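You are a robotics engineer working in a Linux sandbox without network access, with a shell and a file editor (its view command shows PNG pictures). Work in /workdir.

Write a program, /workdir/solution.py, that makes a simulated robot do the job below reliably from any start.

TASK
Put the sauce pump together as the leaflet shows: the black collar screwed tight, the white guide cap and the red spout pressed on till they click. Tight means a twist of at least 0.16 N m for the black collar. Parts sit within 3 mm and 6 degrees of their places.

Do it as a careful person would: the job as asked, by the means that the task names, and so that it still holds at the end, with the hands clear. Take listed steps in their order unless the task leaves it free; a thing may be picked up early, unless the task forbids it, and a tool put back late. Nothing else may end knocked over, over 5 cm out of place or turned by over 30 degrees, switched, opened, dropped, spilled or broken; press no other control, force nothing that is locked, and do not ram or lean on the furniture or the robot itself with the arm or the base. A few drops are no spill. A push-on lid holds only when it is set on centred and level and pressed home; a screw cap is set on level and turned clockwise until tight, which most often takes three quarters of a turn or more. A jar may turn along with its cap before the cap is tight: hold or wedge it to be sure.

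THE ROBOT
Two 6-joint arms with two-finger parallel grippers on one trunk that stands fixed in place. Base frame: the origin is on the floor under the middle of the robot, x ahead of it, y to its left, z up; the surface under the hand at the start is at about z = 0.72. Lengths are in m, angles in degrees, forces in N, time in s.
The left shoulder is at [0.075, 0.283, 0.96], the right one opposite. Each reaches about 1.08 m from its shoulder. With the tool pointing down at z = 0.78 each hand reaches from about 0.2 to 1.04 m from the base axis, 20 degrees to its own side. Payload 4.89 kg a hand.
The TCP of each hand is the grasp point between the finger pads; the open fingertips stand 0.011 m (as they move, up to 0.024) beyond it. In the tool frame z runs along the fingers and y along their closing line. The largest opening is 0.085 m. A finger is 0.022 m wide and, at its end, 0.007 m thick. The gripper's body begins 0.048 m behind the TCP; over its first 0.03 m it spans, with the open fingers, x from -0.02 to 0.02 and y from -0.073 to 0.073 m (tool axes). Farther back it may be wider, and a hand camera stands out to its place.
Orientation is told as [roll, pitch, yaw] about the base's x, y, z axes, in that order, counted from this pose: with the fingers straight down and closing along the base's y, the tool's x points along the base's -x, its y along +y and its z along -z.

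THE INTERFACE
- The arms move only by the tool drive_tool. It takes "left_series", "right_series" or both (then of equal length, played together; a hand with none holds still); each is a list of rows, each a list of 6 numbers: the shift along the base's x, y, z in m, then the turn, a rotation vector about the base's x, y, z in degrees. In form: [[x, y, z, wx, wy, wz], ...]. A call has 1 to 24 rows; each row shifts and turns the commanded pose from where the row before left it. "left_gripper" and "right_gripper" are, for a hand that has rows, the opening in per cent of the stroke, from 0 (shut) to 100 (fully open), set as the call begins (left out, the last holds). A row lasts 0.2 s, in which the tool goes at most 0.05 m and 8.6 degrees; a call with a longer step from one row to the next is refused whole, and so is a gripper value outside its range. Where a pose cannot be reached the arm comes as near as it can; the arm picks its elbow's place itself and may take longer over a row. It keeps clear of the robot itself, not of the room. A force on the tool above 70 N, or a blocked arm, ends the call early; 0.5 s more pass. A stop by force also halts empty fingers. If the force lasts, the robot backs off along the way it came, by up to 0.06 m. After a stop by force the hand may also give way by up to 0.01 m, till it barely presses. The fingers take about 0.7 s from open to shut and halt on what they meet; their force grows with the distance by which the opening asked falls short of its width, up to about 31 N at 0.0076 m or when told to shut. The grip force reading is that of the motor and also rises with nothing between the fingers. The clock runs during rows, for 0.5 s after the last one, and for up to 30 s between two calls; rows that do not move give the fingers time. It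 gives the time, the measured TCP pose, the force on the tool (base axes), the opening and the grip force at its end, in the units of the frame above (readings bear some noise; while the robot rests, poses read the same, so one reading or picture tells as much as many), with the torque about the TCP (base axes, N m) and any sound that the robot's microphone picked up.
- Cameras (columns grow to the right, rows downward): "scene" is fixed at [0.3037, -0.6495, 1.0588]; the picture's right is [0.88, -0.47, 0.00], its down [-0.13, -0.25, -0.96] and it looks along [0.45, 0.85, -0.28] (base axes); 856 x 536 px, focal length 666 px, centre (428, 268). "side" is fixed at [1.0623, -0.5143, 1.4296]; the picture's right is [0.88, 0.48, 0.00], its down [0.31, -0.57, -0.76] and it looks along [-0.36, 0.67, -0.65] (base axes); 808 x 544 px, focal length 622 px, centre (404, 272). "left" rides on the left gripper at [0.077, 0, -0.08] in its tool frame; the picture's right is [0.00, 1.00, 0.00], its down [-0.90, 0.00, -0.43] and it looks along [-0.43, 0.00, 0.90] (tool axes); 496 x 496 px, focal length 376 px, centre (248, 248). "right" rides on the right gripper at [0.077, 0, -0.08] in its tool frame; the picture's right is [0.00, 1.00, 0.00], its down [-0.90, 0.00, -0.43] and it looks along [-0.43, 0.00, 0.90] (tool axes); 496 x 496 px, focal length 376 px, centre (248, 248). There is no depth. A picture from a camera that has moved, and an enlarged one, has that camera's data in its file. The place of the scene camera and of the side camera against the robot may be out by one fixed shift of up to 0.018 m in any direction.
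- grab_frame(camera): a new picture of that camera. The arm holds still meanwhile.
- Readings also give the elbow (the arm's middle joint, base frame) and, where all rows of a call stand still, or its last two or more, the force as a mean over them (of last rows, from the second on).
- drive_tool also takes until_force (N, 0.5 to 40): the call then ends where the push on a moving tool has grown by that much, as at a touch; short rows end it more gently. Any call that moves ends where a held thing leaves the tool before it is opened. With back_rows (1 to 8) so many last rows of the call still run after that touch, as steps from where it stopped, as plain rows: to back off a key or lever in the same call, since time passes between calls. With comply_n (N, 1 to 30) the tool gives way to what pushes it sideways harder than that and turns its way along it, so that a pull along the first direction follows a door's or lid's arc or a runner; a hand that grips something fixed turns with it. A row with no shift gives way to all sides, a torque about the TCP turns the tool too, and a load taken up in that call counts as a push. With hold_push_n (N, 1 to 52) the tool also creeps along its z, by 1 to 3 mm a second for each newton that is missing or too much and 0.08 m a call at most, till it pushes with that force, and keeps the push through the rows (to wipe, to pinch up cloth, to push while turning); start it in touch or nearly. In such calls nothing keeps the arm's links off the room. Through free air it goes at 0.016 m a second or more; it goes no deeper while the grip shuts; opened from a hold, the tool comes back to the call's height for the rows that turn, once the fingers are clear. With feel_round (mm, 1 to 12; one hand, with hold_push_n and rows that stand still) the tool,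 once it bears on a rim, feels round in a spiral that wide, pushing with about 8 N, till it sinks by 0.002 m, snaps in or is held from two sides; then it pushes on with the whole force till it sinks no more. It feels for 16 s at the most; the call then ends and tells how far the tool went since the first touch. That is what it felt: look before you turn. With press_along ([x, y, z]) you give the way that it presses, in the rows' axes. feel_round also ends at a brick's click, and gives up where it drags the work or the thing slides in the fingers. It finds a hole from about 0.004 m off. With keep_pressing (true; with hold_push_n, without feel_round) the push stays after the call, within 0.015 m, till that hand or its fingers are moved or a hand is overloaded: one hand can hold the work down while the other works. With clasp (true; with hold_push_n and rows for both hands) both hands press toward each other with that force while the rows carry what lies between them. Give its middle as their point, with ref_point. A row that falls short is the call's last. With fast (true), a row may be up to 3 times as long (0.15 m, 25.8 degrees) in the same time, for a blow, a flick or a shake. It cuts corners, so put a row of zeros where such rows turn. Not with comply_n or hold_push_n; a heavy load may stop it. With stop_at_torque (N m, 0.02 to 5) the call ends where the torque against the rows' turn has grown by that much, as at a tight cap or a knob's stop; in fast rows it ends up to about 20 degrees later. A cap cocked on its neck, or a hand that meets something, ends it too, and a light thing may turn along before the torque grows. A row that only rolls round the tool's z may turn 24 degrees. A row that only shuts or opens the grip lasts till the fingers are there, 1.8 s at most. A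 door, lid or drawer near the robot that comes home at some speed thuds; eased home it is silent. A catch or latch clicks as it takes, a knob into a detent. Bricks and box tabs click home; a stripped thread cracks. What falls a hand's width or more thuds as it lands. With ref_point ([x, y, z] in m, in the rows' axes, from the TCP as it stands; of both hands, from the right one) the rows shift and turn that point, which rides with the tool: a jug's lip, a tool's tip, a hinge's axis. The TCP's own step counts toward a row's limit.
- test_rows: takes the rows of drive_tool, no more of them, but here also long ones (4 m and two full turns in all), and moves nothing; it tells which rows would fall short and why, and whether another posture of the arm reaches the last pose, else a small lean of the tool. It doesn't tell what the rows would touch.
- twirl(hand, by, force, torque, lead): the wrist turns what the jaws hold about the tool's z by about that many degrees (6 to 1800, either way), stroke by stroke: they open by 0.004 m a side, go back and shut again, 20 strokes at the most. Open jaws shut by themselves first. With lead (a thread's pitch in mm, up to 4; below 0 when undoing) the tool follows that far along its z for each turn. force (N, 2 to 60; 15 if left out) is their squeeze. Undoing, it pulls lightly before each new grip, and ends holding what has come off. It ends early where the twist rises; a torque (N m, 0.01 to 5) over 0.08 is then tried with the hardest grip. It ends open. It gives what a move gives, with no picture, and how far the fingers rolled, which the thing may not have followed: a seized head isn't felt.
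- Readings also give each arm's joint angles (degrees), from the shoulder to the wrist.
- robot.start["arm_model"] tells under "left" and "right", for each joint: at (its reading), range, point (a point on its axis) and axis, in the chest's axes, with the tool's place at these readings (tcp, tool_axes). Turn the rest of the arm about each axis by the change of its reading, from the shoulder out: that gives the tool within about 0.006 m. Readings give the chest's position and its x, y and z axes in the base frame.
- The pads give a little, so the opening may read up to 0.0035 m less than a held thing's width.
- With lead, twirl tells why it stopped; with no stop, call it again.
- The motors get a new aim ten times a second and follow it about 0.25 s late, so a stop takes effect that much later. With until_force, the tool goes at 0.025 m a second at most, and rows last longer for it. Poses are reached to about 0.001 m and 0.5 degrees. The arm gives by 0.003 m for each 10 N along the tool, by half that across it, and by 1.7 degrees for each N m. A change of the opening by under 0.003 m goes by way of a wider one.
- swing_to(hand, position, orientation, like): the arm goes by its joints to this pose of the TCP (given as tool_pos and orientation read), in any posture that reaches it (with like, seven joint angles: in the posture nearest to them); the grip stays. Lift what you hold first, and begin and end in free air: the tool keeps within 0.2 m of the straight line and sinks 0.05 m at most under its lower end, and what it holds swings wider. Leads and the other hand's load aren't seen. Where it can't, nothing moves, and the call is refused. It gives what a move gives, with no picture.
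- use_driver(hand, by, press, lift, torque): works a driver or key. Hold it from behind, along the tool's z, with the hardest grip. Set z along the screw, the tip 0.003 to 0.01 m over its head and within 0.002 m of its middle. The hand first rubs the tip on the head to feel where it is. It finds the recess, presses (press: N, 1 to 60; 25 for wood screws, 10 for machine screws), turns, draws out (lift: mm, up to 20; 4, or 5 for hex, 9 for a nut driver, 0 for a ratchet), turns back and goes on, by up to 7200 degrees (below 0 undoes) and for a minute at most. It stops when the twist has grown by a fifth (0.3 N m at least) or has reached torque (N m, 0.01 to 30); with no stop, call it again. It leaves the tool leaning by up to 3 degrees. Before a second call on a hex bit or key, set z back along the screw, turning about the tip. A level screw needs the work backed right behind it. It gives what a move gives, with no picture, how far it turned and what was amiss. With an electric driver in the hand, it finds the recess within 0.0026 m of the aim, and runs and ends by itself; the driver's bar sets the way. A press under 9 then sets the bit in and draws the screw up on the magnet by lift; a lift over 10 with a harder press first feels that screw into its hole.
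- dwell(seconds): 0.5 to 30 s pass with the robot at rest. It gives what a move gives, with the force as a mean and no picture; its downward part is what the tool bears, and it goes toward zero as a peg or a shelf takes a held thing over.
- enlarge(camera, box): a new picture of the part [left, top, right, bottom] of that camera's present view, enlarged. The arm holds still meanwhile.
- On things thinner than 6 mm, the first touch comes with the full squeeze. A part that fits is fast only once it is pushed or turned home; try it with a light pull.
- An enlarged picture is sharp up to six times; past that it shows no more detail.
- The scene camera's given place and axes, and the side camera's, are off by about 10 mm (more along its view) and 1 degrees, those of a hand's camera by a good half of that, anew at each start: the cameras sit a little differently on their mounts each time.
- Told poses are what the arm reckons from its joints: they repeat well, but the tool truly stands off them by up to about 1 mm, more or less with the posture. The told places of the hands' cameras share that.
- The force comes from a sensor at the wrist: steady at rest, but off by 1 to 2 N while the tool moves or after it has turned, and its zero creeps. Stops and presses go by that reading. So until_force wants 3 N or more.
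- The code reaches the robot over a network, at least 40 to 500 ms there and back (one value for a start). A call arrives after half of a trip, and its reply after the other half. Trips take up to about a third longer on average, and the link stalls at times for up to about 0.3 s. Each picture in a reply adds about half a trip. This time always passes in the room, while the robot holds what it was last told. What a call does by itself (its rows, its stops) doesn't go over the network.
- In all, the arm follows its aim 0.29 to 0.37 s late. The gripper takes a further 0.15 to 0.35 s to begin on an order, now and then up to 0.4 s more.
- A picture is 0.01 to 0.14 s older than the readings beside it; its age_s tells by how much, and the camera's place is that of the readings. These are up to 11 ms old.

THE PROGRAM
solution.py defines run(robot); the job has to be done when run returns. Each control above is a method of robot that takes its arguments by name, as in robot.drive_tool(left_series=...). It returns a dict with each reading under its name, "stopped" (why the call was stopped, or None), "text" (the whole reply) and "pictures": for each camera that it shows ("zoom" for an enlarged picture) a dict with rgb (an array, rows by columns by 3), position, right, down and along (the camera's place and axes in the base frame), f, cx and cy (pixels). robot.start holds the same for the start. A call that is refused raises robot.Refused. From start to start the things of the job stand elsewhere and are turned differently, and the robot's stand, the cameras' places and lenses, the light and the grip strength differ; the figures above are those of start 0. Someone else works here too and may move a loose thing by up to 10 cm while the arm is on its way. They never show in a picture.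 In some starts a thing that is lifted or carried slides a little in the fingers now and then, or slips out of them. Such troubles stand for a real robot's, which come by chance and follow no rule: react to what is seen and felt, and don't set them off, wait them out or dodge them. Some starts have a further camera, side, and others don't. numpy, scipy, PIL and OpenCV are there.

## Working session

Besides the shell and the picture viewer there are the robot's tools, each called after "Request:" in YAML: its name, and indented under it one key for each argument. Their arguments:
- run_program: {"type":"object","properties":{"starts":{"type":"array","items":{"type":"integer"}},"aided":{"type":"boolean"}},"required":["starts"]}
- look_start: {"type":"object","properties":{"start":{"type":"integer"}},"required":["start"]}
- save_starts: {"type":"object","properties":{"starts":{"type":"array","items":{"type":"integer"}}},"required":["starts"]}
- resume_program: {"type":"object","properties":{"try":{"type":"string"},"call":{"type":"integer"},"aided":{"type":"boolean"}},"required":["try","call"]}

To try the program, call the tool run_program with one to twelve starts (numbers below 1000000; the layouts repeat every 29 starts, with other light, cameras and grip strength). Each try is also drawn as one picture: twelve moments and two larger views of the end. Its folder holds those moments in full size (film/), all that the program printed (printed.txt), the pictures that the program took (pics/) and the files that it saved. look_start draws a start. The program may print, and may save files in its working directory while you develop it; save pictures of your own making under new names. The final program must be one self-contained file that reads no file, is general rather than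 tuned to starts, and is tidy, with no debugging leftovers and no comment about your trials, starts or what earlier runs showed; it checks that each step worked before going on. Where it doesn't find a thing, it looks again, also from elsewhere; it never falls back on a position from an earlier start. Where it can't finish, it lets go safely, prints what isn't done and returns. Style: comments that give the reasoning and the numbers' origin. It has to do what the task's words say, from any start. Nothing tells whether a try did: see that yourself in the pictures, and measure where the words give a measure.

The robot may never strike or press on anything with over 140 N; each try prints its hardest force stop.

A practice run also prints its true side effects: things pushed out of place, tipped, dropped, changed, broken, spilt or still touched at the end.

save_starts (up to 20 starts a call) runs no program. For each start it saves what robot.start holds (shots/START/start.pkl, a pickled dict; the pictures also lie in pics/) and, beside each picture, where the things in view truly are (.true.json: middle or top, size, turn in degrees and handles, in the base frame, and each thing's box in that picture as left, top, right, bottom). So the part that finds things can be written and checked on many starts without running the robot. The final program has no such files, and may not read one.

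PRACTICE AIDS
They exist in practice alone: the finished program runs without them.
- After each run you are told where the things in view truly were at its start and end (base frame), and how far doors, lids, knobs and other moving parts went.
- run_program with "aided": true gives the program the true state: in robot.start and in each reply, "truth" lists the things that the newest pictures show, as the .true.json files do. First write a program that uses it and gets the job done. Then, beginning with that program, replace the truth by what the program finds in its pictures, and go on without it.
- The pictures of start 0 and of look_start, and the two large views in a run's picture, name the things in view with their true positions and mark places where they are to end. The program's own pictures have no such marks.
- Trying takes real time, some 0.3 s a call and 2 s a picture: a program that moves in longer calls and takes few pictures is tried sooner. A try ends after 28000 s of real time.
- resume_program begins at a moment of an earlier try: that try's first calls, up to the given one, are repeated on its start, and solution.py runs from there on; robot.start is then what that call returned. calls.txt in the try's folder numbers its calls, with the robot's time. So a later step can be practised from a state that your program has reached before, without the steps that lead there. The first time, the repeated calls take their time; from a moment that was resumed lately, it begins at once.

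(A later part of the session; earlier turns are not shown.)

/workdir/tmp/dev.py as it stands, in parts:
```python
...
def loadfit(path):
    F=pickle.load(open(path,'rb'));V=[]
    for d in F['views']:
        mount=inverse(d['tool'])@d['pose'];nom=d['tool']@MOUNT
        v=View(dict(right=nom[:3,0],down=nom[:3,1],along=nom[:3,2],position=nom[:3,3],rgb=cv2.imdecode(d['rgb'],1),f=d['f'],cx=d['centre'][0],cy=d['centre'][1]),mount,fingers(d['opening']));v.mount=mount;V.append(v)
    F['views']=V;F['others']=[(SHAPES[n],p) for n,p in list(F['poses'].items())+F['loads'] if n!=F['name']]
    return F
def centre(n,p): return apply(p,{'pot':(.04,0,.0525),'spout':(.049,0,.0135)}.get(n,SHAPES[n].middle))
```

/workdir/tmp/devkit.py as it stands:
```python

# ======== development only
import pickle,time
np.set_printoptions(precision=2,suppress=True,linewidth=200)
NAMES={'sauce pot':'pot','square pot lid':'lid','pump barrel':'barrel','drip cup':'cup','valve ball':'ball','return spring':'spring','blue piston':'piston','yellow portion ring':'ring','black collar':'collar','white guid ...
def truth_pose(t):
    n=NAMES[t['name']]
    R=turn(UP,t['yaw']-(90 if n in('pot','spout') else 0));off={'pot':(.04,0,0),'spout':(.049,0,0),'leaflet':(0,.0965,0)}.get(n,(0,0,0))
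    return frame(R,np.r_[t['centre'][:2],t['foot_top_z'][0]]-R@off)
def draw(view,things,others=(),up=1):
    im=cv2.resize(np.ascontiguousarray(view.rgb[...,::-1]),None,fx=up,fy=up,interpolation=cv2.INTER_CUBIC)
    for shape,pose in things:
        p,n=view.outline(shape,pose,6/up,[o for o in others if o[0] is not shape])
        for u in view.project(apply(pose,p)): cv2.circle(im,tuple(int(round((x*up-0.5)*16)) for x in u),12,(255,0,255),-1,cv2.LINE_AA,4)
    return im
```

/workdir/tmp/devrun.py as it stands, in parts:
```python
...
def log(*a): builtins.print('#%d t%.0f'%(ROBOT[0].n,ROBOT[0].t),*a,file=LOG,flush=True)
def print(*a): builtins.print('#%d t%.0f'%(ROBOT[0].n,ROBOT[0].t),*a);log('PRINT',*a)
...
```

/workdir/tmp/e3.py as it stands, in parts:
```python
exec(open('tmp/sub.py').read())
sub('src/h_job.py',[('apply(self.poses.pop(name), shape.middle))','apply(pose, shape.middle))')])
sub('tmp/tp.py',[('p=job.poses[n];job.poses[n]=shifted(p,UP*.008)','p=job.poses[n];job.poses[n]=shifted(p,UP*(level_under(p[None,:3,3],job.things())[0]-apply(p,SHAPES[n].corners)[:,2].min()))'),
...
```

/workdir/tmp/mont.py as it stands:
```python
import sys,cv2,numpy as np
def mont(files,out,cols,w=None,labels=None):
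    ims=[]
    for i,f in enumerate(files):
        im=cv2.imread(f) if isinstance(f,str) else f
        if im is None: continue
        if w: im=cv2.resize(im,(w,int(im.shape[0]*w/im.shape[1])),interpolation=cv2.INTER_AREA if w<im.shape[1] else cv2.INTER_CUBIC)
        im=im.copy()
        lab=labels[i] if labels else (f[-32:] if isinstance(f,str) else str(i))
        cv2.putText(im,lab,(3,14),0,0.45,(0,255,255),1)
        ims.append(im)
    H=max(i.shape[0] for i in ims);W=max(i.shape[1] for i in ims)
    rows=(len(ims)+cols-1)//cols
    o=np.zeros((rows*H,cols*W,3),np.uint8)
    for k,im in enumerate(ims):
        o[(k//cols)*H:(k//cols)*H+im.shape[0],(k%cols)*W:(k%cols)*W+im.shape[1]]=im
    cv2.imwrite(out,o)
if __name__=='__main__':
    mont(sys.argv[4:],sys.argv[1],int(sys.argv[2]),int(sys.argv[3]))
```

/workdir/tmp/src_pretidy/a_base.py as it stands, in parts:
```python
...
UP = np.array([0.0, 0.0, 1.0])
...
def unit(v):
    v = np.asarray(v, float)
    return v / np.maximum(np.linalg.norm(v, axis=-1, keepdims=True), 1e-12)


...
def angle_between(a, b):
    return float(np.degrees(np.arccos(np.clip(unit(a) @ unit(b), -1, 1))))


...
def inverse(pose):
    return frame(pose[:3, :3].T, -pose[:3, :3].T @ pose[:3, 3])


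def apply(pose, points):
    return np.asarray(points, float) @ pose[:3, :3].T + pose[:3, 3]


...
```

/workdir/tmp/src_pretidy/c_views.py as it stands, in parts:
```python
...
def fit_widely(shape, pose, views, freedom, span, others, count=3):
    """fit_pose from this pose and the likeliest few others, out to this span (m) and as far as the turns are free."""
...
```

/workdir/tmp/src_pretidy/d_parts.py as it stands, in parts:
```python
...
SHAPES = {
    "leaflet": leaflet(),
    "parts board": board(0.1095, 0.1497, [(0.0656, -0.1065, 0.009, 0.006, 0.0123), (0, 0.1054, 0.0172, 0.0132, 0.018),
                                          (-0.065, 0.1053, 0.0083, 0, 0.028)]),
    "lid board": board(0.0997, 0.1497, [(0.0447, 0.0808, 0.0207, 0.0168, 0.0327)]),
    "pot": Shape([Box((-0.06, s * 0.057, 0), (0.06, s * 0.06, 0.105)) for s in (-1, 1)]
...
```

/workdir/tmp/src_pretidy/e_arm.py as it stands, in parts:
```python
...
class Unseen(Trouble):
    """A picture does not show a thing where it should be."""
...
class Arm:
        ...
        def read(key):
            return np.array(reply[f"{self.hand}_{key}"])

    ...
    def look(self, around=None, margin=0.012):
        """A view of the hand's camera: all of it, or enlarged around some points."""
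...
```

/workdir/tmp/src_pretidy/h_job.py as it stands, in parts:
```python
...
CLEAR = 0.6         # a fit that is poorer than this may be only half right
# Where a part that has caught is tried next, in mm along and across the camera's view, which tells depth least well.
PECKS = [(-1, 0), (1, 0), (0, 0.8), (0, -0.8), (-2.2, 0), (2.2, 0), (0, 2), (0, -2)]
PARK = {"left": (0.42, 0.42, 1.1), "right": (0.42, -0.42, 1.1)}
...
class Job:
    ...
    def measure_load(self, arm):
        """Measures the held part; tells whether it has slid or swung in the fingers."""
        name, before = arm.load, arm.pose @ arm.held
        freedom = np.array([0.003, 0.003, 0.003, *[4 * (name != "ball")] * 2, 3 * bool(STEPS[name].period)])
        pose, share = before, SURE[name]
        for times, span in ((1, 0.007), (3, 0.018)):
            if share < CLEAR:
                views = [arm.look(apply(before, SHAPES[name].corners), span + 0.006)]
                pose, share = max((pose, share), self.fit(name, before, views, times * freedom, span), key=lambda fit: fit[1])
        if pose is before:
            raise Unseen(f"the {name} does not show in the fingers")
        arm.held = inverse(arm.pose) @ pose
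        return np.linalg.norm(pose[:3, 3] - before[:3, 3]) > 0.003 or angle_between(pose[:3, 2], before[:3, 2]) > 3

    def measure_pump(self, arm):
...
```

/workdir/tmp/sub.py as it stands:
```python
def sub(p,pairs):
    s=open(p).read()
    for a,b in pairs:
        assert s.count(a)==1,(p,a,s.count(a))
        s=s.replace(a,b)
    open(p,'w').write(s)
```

```bash
cd /workdir; python3 tmp/mont.py tmp/m.png 3 660 runs/033_start69/f044_spring.jpg runs/033_start69/f051_spring.jpg runs/033_start69/f053_spring.jpg; awk '/spring does not go/,/DONE spring/' runs/033_start69/log.txt | grep -v "    drive" | cut -c1-200 | head -40; cat tmp/tp_a0.txt tmp/tp_b0.txt
```

```text
#267 t743 PRINT spring: the spring does not go on
#270 t749 FIT f067 measure_load spring share 0.67 moved [ 0.5 -0.9 -0.6 -0.4 -0.3 -0. ] at [644.2 221.2 749.9] ERR [-1.1 -1.6 -0.4] tilt 0 true 2 0.5s
#274 t756 SET_DOWN
#295 t807 SURVEY 9s {'parts board': [-1, -1, 0], 'lid board': [1, 0, 0], 'pot': [1, 1, 1], 'lid': [2, 1, 1], 'barrel': [1, 1, 0], 'collar': [2, 1, 1], 'ball': [1, 1, 1], 'spring': [5, 1, 1], 'piston':
#299 t827 CHECK spring False
#303 t834 FIT f068 inspect spring share 0.53 moved [-6.8 -1.7  0.5 -1.8  4.3 -0. ] at [646.9 226.  722.3] ERR [1.  1.  2.1] tilt 0 true 0 0.6s
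#303 t834 FIT f069 inspect spring share 0.54 moved [-0. -0. -0. -0.  0. -0.] at [646.9 225.9 722.3] ERR [0.9 1.  2.1] tilt 0 true 0 0.5s
#303 t834 FIT f070 inspect spring share 0.55 moved [-0. -0. -0. -0.  0. -0.] at [646.9 225.9 722.3] ERR [0.9 1.  2.1] tilt 0 true 0 0.5s
#303 t834 FIT f071 inspect spring share 0.55 moved [ 0.  0.  0.  0. -0.  0.] at [646.9 225.9 722.3] ERR [0.9 1.  2.1] tilt 0 true 0 0.5s
#303 t834 FIT f072 inspect spring share 0.57 moved [-0.2 -0.1 -0.3 -0.  -0.   0. ] at [646.7 225.9 719.7] ERR [ 0.7  0.9 -0.5] tilt 0 true 0 0.6s
#303 t834 PLAN spring ('left', 'cost 1.5 lean 15', 0.0395, True) 0.6s
#305 t840 FIT f073 pick spring share 0.65 moved [ 0.2  0.4 -0.1 -0.   0.  -0. ] at [646.9 226.3 719.6] ERR [ 0.9  1.3 -0.7] tilt 0 true 0 0.3s
#311 t851 FIT f074 measure_load spring share 0.61 moved [ 1.9 -1.1 -0.3 -0.5 -0.2  0. ] at [900.7 174.9 924.9] ERR [ 1.7  0.3 -1.4] tilt 1 true 1 0.3s
#312 t851 FIT f075 measure_pump barrel share 0.69 moved [ 0.1 -0.1  0.4 -0.  -0.   0. ] at [898.8 176.5 744.8] ERR [0.8 0.5 0.8] tilt 0 true 0 0.5s
#317 t868 FIT f076 measure_load spring share 0.58 moved [-0.6  0.6 -0.5  0.8  0.5 -0. ] at [897.8 177.3 823. ] ERR [ 1.3  0.7 -2.3] tilt 1 true 1 0.5s
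#318 t868 FIT f077 measure_load spring share 0.58 moved [ 5.4 -1.8  0.7 -0.4 -2.   0. ] at [903.7 174.9 824.2] ERR [ 5.4 -0.9 -1.1] tilt 2 true 1 0.5s
#318 t868 LOWER spring True rest -0.8
#322 t875 CHECK spring True
#322 t875 DONE spring
0 lid:l0/1 barr:l0/1 coll:r0/4 l0/1 ball:r15/3 spri:l0/1 pist:l0/0 cap:l0/2 ring:r15/5 cup:l0/2 spou:l0/2  1662 21s
1 lid:l0/1 barr:l45/6 l15/2 coll:l15/6 l0/1 ball:l0/2 spri:l0/1 pist:l0/1 cap:l0/2 ring:l0/2 cup:l15/2 spou:l0/2  1418 28s
2 lid:l0/1 barr:l45/7 l0/1 coll:l0/1 ball:l15/5 spri:r60/9 l0/0 pist:l0/0 cap:l0/2 ring:l0/2 cup:l15/2 spou:r0/2  1618 33s
3 lid:l0/1 barr:l0/1 coll:r30/7 l0/1 ball:l0/1 spri:l15/2 pist:l0/0 cap:r0/5 l0/2 ring:l0/2 cup:l0/1 spou:l0/1  1652 26s
4 DRAG[-37. -19.] lid:l0/1 barr:l0/2 coll:l0/1 ball:l0/2 spri:l0/0 pist:r15/1 cap:r15/3 ring:l0/1 cup:l30/5 spou:l0/1  1512 27s
5 lid:l0/1 barr:l45/7 l0/1 coll:l0/1 ball:l0/2 spri:l0/0 pist:l0/0 cap:l0/2 ring:l0/2 cup:l0/1 spou:l15/4  1403 32s
6 lid:l0/1 barr:l45/6 l0/1 coll:l0/1 ball:l0/2 spri:l0/0 pist:l0/0 cap:l0/2 ring:l0/1 cup:l0/1 spou:l0/1  1353 22s
7 lid:l0/1 barr:r45/7 l0/1 coll:l0/1 ball:l0/2 spri:l0/0 pist:l0/0 cap:r15/3 ring:r15/3 cup:l30/3 spou:l0/2  1535 25s
8 lid:l0/1 barr:l0/1 coll:l0/1 ball:l0/1 spri:l0/1 pist:l15/1 cap:l15/3 ring:l0/2 cup:l0/1 spou:r0/4 l0/1  1468 24s
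9 DRAG[-38.  18.] lid:l0/1 barr:l15/2 coll:l0/1 ball:l0/2 spri:r15/2 pist:l15/1 cap:l15/3 ring:l0/3 cup:l30/5 spou:r15/3  1434 31s
10 lid:l0/2 barr:l0/1 coll:l0/1 ball:l0/1 spri:l0/0 pist:l15/1 cap:l0/2 ring:l0/1 cup:l45/5 spou:l0/1  1321 19s
11 lid:l0/1 barr:l15/2 coll:l0/1 ball:l0/2 spri:r0/3 l15/1 pist:l15/1 cap:r0/5 l15/3 ring:r15/6 l15/3 cup:l0/1 spou:l15/2  1777 29s
12 lid:l15/2 barr:l15/3 coll:l0/1 ball:l0/2 spri:l0/0 pist:l0/0 cap:l0/2 ring:l0/2 cup:l0/1 spou:l0/1  1328 18s
13 lid:l0/1 barr:l60/8 l0/1 coll:l0/1 ball:l0/2 spri:l0/0 pist:l0/0 cap:r30/7 l0/2 ring:l0/1 cup:l0/1 spou:l15/3  1540 28s
14 lid:l0/1 barr:l0/1 coll:l0/1 ball:l0/2 spri:l60/9 l0/0 pist:l120/15 HO(4s) l0/0 cap:l0/2 ring:l0/2 cup:l15/4 l0/1 spou:l0/1  1592 68s
15 lid:l0/1 barr:l15/4 coll:r0/1 ball:l0/2 spri:l0/0 pist:l0/0 cap:l0/2 ring:l0/2 cup:l15/2 spou:l0/2  1337 22s
16 lid:l0/2 barr:l0/1 coll:l0/1 ball:l15/3 spri:l0/1 pist:l0/0 cap:l0/2 ring:l0/2 cup:l45/6 l0/3 spou:l0/1  1364 29s
17 lid:l0/1 barr:l15/4 coll:r0/4 l0/1 ball:l0/2 spri:l0/0 pist:l0/0 cap:l15/3 ring:l0/1 cup:l0/2 spou:l0/2  1462 23s
18 lid:l0/1 barr:l45/7 l0/1 coll:l0/1 ball:l0/1 spri:l0/0 pist:l0/0 cap:l0/2 ring:l15/3 cup:l15/3 spou:l0/1  1401 24s
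19 lid:l0/1 barr:l15/2 coll:l0/1 ball:l0/1 spri:l0/0 pist:l0/0 cap:l0/2 ring:l15/3 cup:l15/3 spou:r0/2  1338 24s
```

View /workdir/tmp/m.png

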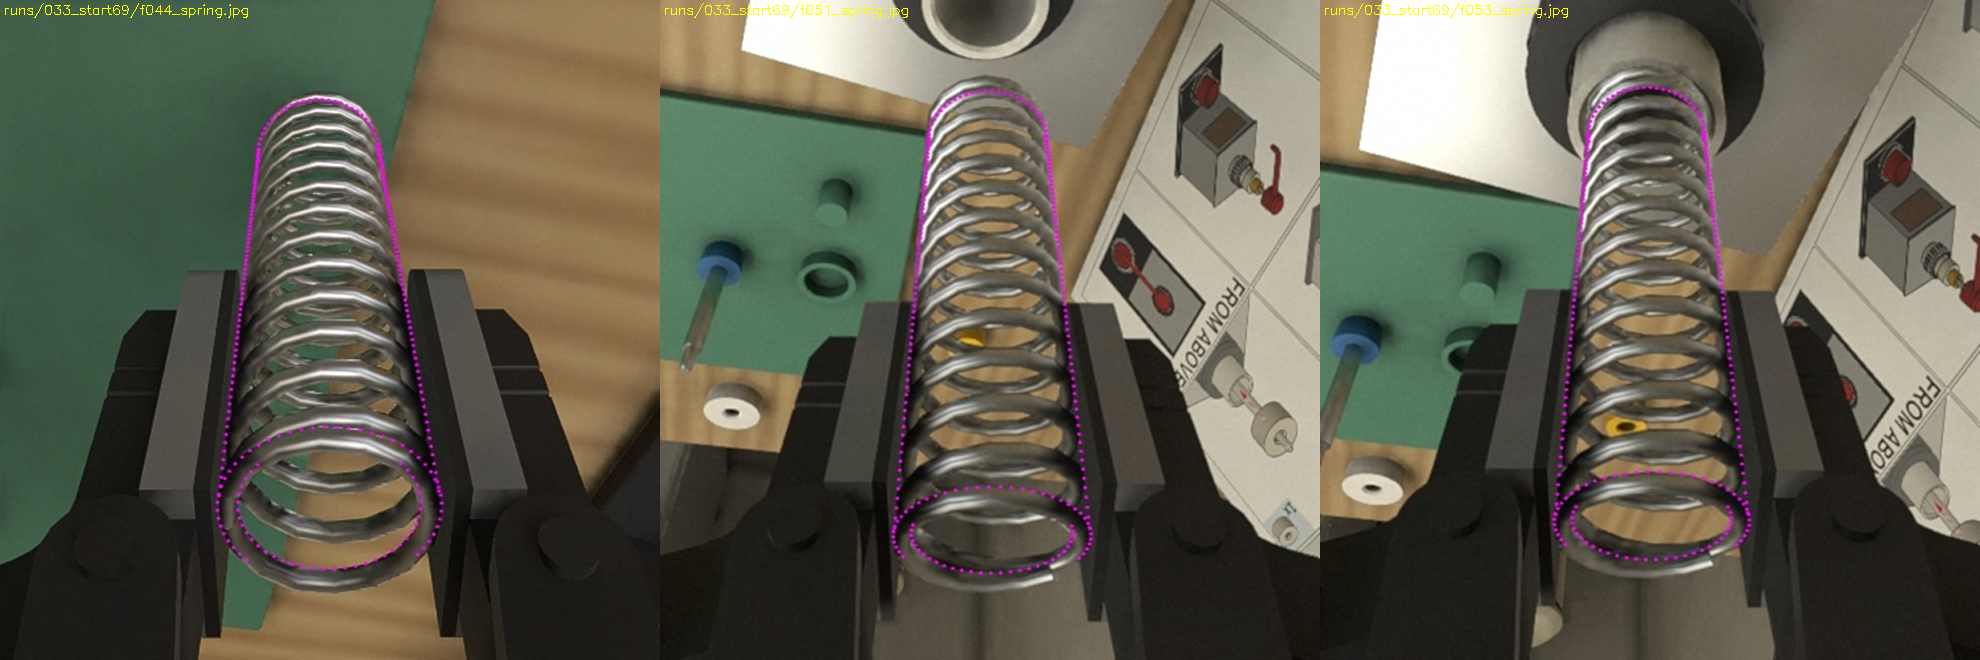

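```bash
cd /workdir; export OMP_NUM_THREADS=1 OPENBLAS_NUM_THREADS=1; cat > tmp/t51.py <<'E'
exec(open('tmp/dev.py').read())
import re
names=sys.argv[1].split(',');rows=[]
def fit(F,freedom,span):
    sh=SHAPES[F['name']];fits=fit_widely(sh,F['pose'],F['views'],freedom,span,F['others'])
    ways=np.linalg.norm([apply(f,sh.middle)-apply(F['pose'],sh.middle) for f,_ in fits],axis=1)
    return fits[np.argmax([s for _,s in fits]-np.minimum(.3*(ways/span)**2,.1))]
for d in sorted(glob.glob('runs/0[23]*')):
    if not os.path.exists(d+'/log.txt'): continue
    L=[l for l in open(d+'/log.txt') if ' FIT ' in l or 'LOWER' in l]
    for i,l in enumerate(L):
        w=l.split()
        if w[2]=='FIT' and w[4]=='measure_load' and w[5] in names and L[i-1].split()[4:5]==['pick']:
            F=loadfit(f'{d}/{w[3]}.pkl');n=F['name']
            if not F['truth']: continue
            nxt=L[i+1:i+40];pecks=0
            for x in nxt:
                if ' pick ' in x or ' check ' in x or 'inspect' in x: break
                pecks+='LOWER' in x and 'False' in x
            tool=F['views'][0].tool;ax=unit(tool[:3,0]*(1,1,0));ay=np.cross(UP,ax)
            def e(p): v=(centre(n,p)-F['truth']['centre'])*1e3;return '(%4.1f %4.1f %4.1f t%.1f)'%(v@ax,v@ay,v[2],angle_between(p[:3,2],UP))
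            fr=np.array(F['freedom']);tight=fit(F,fr*(.5,.5,.5,.05,.05,1),.003)
            print(d[5:].ljust(12),w[3],n,'true t%d'%F['truth']['tilt'],'prior',e(F['pose']),'free %.2f'%F['share'],e(F['found']),'tight %.2f'%tight[1],e(tight[0]),'pecks',pecks,flush=True)
E
python3 tmp/t51.py spring
```

```text
020_start11  f030 spring true t1 prior (-0.8 -0.4 -0.8 t0.0) free 0.62 (-0.6 -0.6 -1.0 t0.7) tight 0.56 (-0.0 -0.4 -0.7 t0.0) pecks 0
020_start11  f034 spring true t0 prior (-1.1  0.2 -0.9 t0.2) free 0.61 (-2.2  0.1 -1.2 t0.3) tight 0.61 (-1.9  0.2 -0.9 t0.2) pecks 0
020_start3   f031 spring true t0 prior (-1.4  0.2 -0.2 t0.4) free 0.70 (-0.7  0.3  0.2 t0.4) tight 0.66 (-0.6  0.3  0.4 t0.3) pecks 0
020_start30  f035 spring true t1 prior (-0.9 -0.2 -0.6 t0.2) free 0.76 (-0.6  0.1 -0.1 t1.4) tight 0.65 (-1.2 -0.1 -0.1 t0.2) pecks 0
020_start31  f034 spring true t180 prior ( 0.0  0.3  2.9 t0.2) free 0.62 ( 1.0 -0.8  1.5 t0.9) tight 0.66 ( 0.1  0.4  3.0 t0.2) pecks 0
020_start31  f038 spring true t180 prior ( 0.4  0.3 -0.2 t0.1) free 0.67 ( 0.6  0.1 -0.3 t0.2) tight 0.65 ( 0.6  0.1 -0.1 t0.1) pecks 0
020_start33  f032 spring true t0 prior (-0.6 -0.2 -0.2 t0.2) free 0.73 (-0.9 -0.1  0.4 t0.1) tight 0.72 (-0.9 -0.1  0.5 t0.2) pecks 0
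020_start43  f027 spring true t0 prior ( 0.1  0.5  1.0 t0.1) free 0.72 ( 1.0 -0.2  0.0 t2.8) tight 0.64 ( 0.7 -0.1  0.3 t0.1) pecks 0
020_start43  f031 spring true t0 prior ( 1.0 -0.6 -0.4 t0.0) free 0.67 (-1.2 -1.1  0.7 t0.8) tight 0.51 ( 0.8 -0.9 -0.7 t0.1) pecks 0
020_start5   f035 spring true t0 prior (-0.7  0.2 -0.9 t0.2) free 0.63 (-0.7  0.1 -1.1 t0.8) tight 0.63 (-1.0  0.4 -1.0 t0.2) pecks 0
022_start10  f029 spring true t0 prior (-1.3  0.2 -0.3 t0.4) free 0.68 (-1.0  0.4  0.5 t0.6) tight 0.66 (-1.3  0.4  0.2 t0.4) pecks 0
022_start12  f031 spring true t0 prior ( 0.7 -0.6 -1.2 t0.0) free 0.67 (-0.3 -0.6 -1.0 t0.3) tight 0.64 (-0.2 -0.7 -0.9 t0.0) pecks 0
022_start13  f032 spring true t0 prior ( 0.9  1.6 -1.3 t0.1) free 0.71 (-0.3  1.0 -1.5 t0.3) tight 0.70 (-1.1  0.9  0.7 t0.1) pecks 0
022_start15  f029 spring true t0 prior (-1.2  0.3  0.1 t0.3) free 0.69 (-0.3  0.9  0.9 t0.4) tight 0.67 (-0.6  0.9  0.1 t0.3) pecks 0
022_start16  f030 spring true t0 prior ( 1.7  0.0  2.8 t0.2) free 0.62 ( 0.5  0.1  1.2 t0.8) tight 0.56 ( 1.3 -0.1  2.1 t0.3) pecks 0
022_start17  f033 spring true t0 prior (-1.0 -0.3 -0.8 t0.3) free 0.62 (-2.7 -0.1 -1.3 t0.5) tight 0.59 (-2.4 -0.2 -1.2 t0.3) pecks 2
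022_start18  f032 spring true t0 prior ( 0.5 -0.1 -0.4 t0.2) free 0.68 ( 0.1 -0.2 -0.6 t0.4) tight 0.65 ( 0.7 -0.0 -0.1 t0.2) pecks 0
022_start31  f043 spring true t180 prior (-1.6  0.3 -1.9 t0.0) free 0.59 (-1.1  0.7 -1.1 t0.3) tight 0.60 (-2.0  0.7 -1.9 t0.0) pecks 0
022_start31  f048 spring true t180 prior ( 1.0  0.5 -0.1 t0.4) free 0.68 ( 0.9  0.3 -0.5 t1.1) tight 0.63 ( 0.8  0.3  0.2 t0.5) pecks 0
022_start43  f028 spring true t180 prior (-0.1  0.5  2.8 t0.2) free 0.61 (-2.3  0.6  1.9 t0.4) tight 0.55 (-0.2  0.3  2.1 t0.1) pecks 0
022_start43  f032 spring true t179 prior ( 1.2 -0.5 -0.4 t0.4) free 0.66 ( 1.1 -0.6  2.0 t0.8) tight 0.50 ( 0.7 -0.4  0.7 t0.5) pecks 0
022_start6   f037 spring true t1 prior ( 0.6  0.0  0.6 t0.3) free 0.67 ( 0.5  0.2  1.0 t0.5) tight 0.67 ( 0.5  0.3  1.5 t0.4) pecks 0
022_start7   f033 spring true t0 prior (-0.8  0.5 -1.6 t0.4) free 0.65 (-0.4  0.3 -1.7 t0.5) tight 0.65 (-0.3  0.3 -1.5 t0.4) pecks 0
022_start8   f028 spring true t0 prior ( 0.8 -0.4  1.8 t0.4) free 0.74 ( 1.1 -0.2  1.1 t0.2) tight 0.74 ( 1.1 -0.2  1.2 t0.3) pecks 0
024_start29  f037 spring true t0 prior ( 0.1  0.2 -0.2 t0.2) free 0.68 ( 0.2  0.3  0.9 t0.5) tight 0.66 ( 0.2  0.2  0.2 t0.2) pecks 0
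024_start30  f054 spring true t0 prior ( 0.1 -0.2  0.3 t0.2) free 0.61 (-0.6 -0.4  0.4 t0.1) tight 0.61 (-0.6 -0.4  0.2 t0.2) pecks 0
024_start35  f048 spring true t0 prior (-0.8 -0.1  0.3 t0.2) free 0.60 (-0.2 -0.1  0.1 t0.9) tight 0.53 (-0.8 -0.2 -0.1 t0.2) pecks 0
024_start37  f030 spring true t0 prior (-0.2 -0.7 -0.2 t0.2) free 0.64 (-1.7 -0.4 -1.8 t0.6) tight 0.64 (-1.9 -0.4  0.7 t0.2) pecks 0
024_start39  f039 spring true t0 prior (-1.0 -0.2 -0.4 t0.4) free 0.60 (-0.7 -0.0 -0.1 t0.4) tight 0.60 (-0.7 -0.1 -0.1 t0.4) pecks 0
024_start41  f029 spring true t0 prior (-1.1 -0.5 -0.9 t0.4) free 0.66 (-2.1  0.1 -0.2 t1.0) tight 0.62 (-1.7  0.0 -0.1 t0.4) pecks 0
024_start42  f042 spring true t0 prior ( 1.6 -0.4 -0.9 t0.3) free 0.57 (-1.5 -0.5  1.4 t0.8) tight 0.63 (-0.5 -0.4  0.6 t0.3) pecks 0
024_start44  f038 spring true t0 prior ( 0.2  0.4  0.9 t0.4) free 0.75 ( 0.6  0.6  1.4 t0.4) tight 0.72 ( 0.7  0.6  1.4 t0.4) pecks 0
024_start46  f037 spring true t0 prior (-1.8  0.2 -0.8 t0.2) free 0.60 (-3.0  0.2 -2.1 t0.4) tight 0.63 (-2.9  0.2 -0.5 t0.2) pecks 0
024_start46  f044 spring true t90 prior (-0.5  1.2 -0.5 t90.0) free 0.58 (-0.1  1.6 -0.1 t88.8) tight 0.46 (-0.6  1.9 -0.4 t90.0) pecks 0
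024_start48  f038 spring true t0 prior ( 0.1  0.4  1.4 t0.2) free 0.74 ( 0.0  0.2  0.4 t0.3) tight 0.66 ( 0.5  0.1  1.1 t0.2) pecks 0
027_start34  f026 spring true t0 prior (-0.6  0.4 -1.0 t0.2) free 0.57 (-1.7  0.3 -0.9 t0.8) tight 0.57 (-0.6  0.5 -1.5 t0.2) pecks 2
031_start32  f036 spring true t0 prior ( 0.1 -0.4 -1.1 t0.3) free 0.61 (-1.2 -0.4 -0.9 t0.7) tight 0.61 (-0.7 -0.3 -1.0 t0.2) pecks 0
032_start60  f042 spring true t0 prior (-0.3 -0.1 -1.2 t0.1) free 0.51 (-1.3 -0.2 -2.3 t0.6) tight 0.48 ( 0.2 -0.2 -0.8 t0.2) pecks 0
032_start60  f047 spring true t0 prior (-0.3  0.4 -0.9 t0.0) free 0.72 (-0.2  0.5 -0.8 t0.1) tight 0.72 (-0.2  0.5 -0.8 t0.0) pecks 0
032_start61  f044 spring true t1 prior (-1.1 -0.9  1.4 t0.3) free 0.57 (-0.1 -0.9  1.3 t0.4) tight 0.63 (-1.3 -0.8  1.7 t0.3) pecks 0
032_start62  f051 spring true t0 prior ( 0.1  0.6  0.0 t0.3) free 0.66 ( 0.0  0.6  0.3 t0.6) tight 0.58 ( 0.2  0.5  0.6 t0.3) pecks 0
032_start65  f037 spring true t0 prior (-1.2  1.1 -1.1 t0.2) free 0.66 (-1.0  0.8 -1.0 t0.3) tight 0.66 (-0.8  0.9 -0.8 t0.2) pecks 0
032_start67  f039 spring true t0 prior ( 0.2  0.5 -0.1 t0.3) free 0.57 (-0.0  0.4  0.0 t0.8) tight 0.55 ( 0.9  0.3  0.0 t0.3) pecks 0
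032_start70  f032 spring true t0 prior ( 0.0  0.4  0.1 t0.4) free 0.53 (-1.6  0.2 -0.4 t1.1) tight 0.50 (-0.4  0.3  0.3 t0.4) pecks 1
032_start77  f037 spring true t0 prior (-1.2 -0.7 -1.8 t0.2) free 0.71 (-0.9 -0.9 -0.9 t0.9) tight 0.65 (-0.5 -0.9 -1.0 t0.2) pecks 0
033_start69  f044 spring true t1 prior (-0.2 -0.0 -0.5 t0.1) free 0.66 (-0.0 -0.1 -0.0 t0.7) tight 0.64 (-0.4 -0.1 -0.4 t0.2) pecks 0
033_start69  f051 spring true t0 prior (-0.4 -0.9 -0.8 t0.0) free 0.64 (-0.8 -0.8  0.8 t1.4) tight 0.59 (-1.1 -0.8 -0.2 t0.1) pecks 14
033_start69  f074 spring true t1 prior ( 0.6 -0.9 -1.1 t0.1) free 0.61 (-1.3 -1.1 -1.4 t0.5) tight 0.63 (-1.7 -1.1  0.1 t0.2) pecks 0
```

```bash
cd /workdir; export OMP_NUM_THREADS=1 OPENBLAS_NUM_THREADS=1; cat > tmp/t52.py <<'E'
import glob,collections,os,sys
C=collections.defaultdict(list)
for d in sorted(glob.glob(sys.argv[1])):
    if not os.path.exists(d+'/log.txt'): continue
    n=0
    for l in open(d+'/log.txt'):
        w=l.split()
        if len(w)>4 and w[2]=='LOWER':
            if w[4]=='False': n+=1;name=w[3]
            else: C[w[3]].append((n,d[5:]));n=0
        elif len(w)>2 and w[2]=='PRINT' and n: C[name].append((n+100,d[5:]));n=0
for k,v in C.items(): print(k,len(v),[x for x in v if x[0]])
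E
python3 tmp/t52.py 'runs/0[23]*'; cat runs/0[23]*/printed.txt | sed 's/^#[0-9]* t[0-9]* //' | sort | uniq -c | sort -rn | head -60
```

```text
lid 40 [(1, '031_start32')]
barrel 36 []
collar 42 []
ball 38 [(1, '020_start11'), (1, '022_start12')]
spring 36 [(2, '022_start17'), (2, '027_start34'), (1, '032_start70'), (114, '033_start69')]
piston 33 []
cap 36 []
ring 34 []
cup 31 [(6, '020_start30'), (114, '020_start33'), (1, '024_start44')]
spout 35 [(114, '024_start42'), (114, '024_start44')]
     33 The pump is put together.
     14 lid: the lid was let fall
     12 spout: the spout was let fall
     11 collar: the collar was let fall
     10 spring: the spring was let fall
     10 lid: the lid is not where it was expected
     10 cup: the cup was let fall
     10 barrel: the barrel was let fall
      8 ring: the ring was let fall
      8 piston: the piston was let fall
      8 ball: the ball was let fall
      6 ring: the ring is not where it was expected
      6 cup: the fingers met something on their way to the cup
      6 cup: the cup is nowhere to be seen
      4 spout: the spout is nowhere to be seen
      4 piston: the piston is not where it was expected
      4 ball: the ball is not where it was expected
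      4 CRASH SystemError('gave up on spout')
      3 spring: the right hand fell short of its goal
      3 looking round: the left arm has no free way
      3 cap: the cap was let fall
      3 CRASH SystemError('gave up on lid')
      2 spring: the spring is nowhere to be seen
      2 spring: the spring is not where it was expected
      2 spring: the right arm has no free way
      2 spout: the spout slipped out of the fingers
      2 spout: the spout does not go on
      2 spout: the left hand cannot put the spout down
      2 ring: the ring is nowhere to be seen
      2 ring: the fingers missed the ring
      2 ring: no hand can get at the ring
      2 piston: the piston is nowhere to be seen
      2 piston: the piston cannot be held the right way
      2 lid: the lid slipped out of the fingers
      2 lid: the lid is nowhere to be seen
      2 cup: the cup slipped out of the fingers
      2 collar: the collar is nowhere to be seen
      2 barrel: the barrel slipped out of the fingers
      2 ball: no hand can get at the ball
      2 Not fitted: cup, spout
      2 CRASH SystemError('gave up on spring')
      1 {'stopped': None, 'text': "right hand would fall short: row 21, 22, 23, 24 (row 21: the arm would meet the robot's body; short by 0.004 m and 8.0 degrees; no clear posture reaches the last pose from here; it does with the tool turned by [13.0, 4.0, -6.0] degrees about the base axes)", 'right hand would fall short': "row 21, 22, 23, 24 (row 21: the arm would meet the robot's body; short by 0.004 m and 8.0 degrees; no clear posture reaches the last pose from here; it does with the tool turned by [13.0, 4.0, -6.0] degrees about the base axes)", 'pictures': {}}
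      1 spring: the spring does not sit right
      1 spring: the spring does not go on
      1 spout: the spout is not where it was expected
      1 spout: the spout has slid in the fingers
      1 spout: the fingers missed the spout
      1 ring: the ring does not sit right
      1 looking round: the pot is not where it was expected
      1 looking round: the fingers missed the pot's wall
      1 cup: the pot is not where it was expected
      1 cup: the left hand cannot put the cup down
      1 cup: the cup is not where it was expected
      1 cup: the cup does not go on
      1 barrel: the fingers missed the barrel
      1 barrel: the barrel does not show in the fingers
      1 Not fitted: ring, cup, spout
      1 Not fitted: piston, cap, ring, cup, spout
      1 Not fitted: lid, barrel, collar, ball, spring, piston, cap, ring, cup, spout
      1 CRASH SystemError('gave up on ring')
```

```bash
cd /workdir; export OMP_NUM_THREADS=1 OPENBLAS_NUM_THREADS=1; awk '/DONE cup/,/DONE spout/' runs/033_start69/log.txt | grep -v "    drive" | cut -c1-200 | head -14; python3 - <<'E'
exec(open('tmp/sub.py').read())
sub('src/h_job.py',[("""        for times, span in ((1, 0.007), (3, 0.018)):
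            if share < CLEAR:
                views = [arm.look(apply(before, SHAPES[name].corners), span + 0.006)]
                pose, share = max((pose, share), self.fit(name, before, views, times * freedom, span), key=lambda fit: fit[1])
        if pose is before:
            raise Unseen(f"the {name} does not show in the fingers")
        arm.held = inverse(arm.pose) @ pose
        return np.linalg.norm(pose[:3, 3] - before[:3, 3]) > 0.003 or angle_between(pose[:3, 2], before[:3, 2]) > 3
""","""        for times, span, gain in ((1, 0.007, 0), (3, 0.018, 0.04)):     # a freer fit has to be clearly better
            if share < CLEAR:
                views = [arm.look(apply(before, SHAPES[name].corners), span + 0.006)]
                found, better = self.fit(name, before, views, times * freedom, span)
                if better > share + gain:
                    pose, share = found, better
        if pose is before:
            raise Unseen(f"the {name} does not show in the fingers")
        change = max(1000 * np.linalg.norm(pose[:3, 3] - before[:3, 3]), angle_between(pose[:3, 2], before[:3, 2]))
        # One coil of the spring looks like the next, so a change of less than two coils tells nothing.
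        if name == "spring" and change < 4.5:
            return False
        arm.held = inverse(arm.pose) @ pose
        return change > 3       # mm or degrees
"""),
("(0, 2), (0, -2)]","(0, 2), (0, -2), (-3.5, 0), (3.5, 0)]")])
E
```

```text
#443 t1169 DONE cup
#447 t1179 FIT f116 inspect spout share 0.84 moved [ 1.5  1.1  1.8  0.9 -1.2  0.1] at [ 708.8 -263.9  721.2] ERR [ 1.  -0.2  1.9] tilt 0 true 0 yaw -0.3 0.6s
#447 t1179 FIT f117 inspect spout share 0.61 moved [ 0.7  0.6 -2.1 -0.6  0.1  0.1] at [ 708.6 -264.1  744. ] ERR [ 0.4 -0.6 -1.4] tilt 178 true 0 yaw -0.4 0.4s
#447 t1179 FIT f118 inspect spout share 0.83 moved [ 0.  -0.   1.3  0.   0.   0. ] at [ 708.8 -264.   721.3] ERR [ 1.  -0.3  1.8] tilt 0 true 0 yaw -0.3 0.4s
#447 t1179 PLAN spout ('left', 'cost 2.3 lean 15', 0.054, True) 0.6s
#449 t1183 FIT f119 pick spout share 0.07 moved [ 0.1 -0.1  0.  -0.   0.   0.2] at [ 708.9 -264.   721.3] ERR [-49.  -17.6   0.8] tilt 0 true 0 yaw -2.1 0.4s
#449 t1183 PRINT spout: the spout is not where it was expected
#471 t1237 SURVEY 13s {'parts board': [0, -1, 0], 'lid board': [1, 0, 0], 'pot': [1, -1, 0], 'lid': [1, -1, 0], 'barrel': [1, -2, -1], 'collar': [1, -1, 0], 'ball': [1, -2, 0], 'spring': [2, -2, -1], 
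#477 t1268 FIT f120 inspect spout share 0.82 moved [ 1.1  0.7  0.9 -1.4 -2.3  0.4] at [ 778.7 -235.5  721.2] ERR [ 0.7 -0.1  1.6] tilt 0 true 0 yaw 0.4 0.5s
#477 t1268 FIT f121 inspect spout share 0.56 moved [-0.2  1.4 -2.2 -4.1  1.6  0.2] at [ 778.5 -235.5  744.7] ERR [-0.3 -0.3  1.3] tilt 175 true 0 yaw -0.0 0.4s
#477 t1268 FIT f122 inspect spout share 0.73 moved [ 0.3 -0.2  1.   0.   0.  -0.1] at [ 779.1 -235.7  721. ] ERR [ 1.1 -0.2  1.5] tilt 0 true 0 yaw 0.3 0.4s
#477 t1268 PLAN spout ('left', 'cost 2.9 lean 15', 0.054, True) 0.9s
#479 t1273 FIT f123 pick spout share 0.86 moved [-0.3  0.2 -0.1  0.   0.   0.2] at [ 778.7 -235.5  720.9] ERR [ 0.7 -0.2  1.4] tilt 0 true 0 yaw 0.4 0.2s
#485 t1285 FIT f124 measure_load spout share 0.89 moved [-0.4  0.3 -0.1  0.2  0.5 -0.3] at [898.6 175.8 975.1] ERR [0.4 0.4 1.1] tilt 1 true 0 yaw -0.1 0.3s
```

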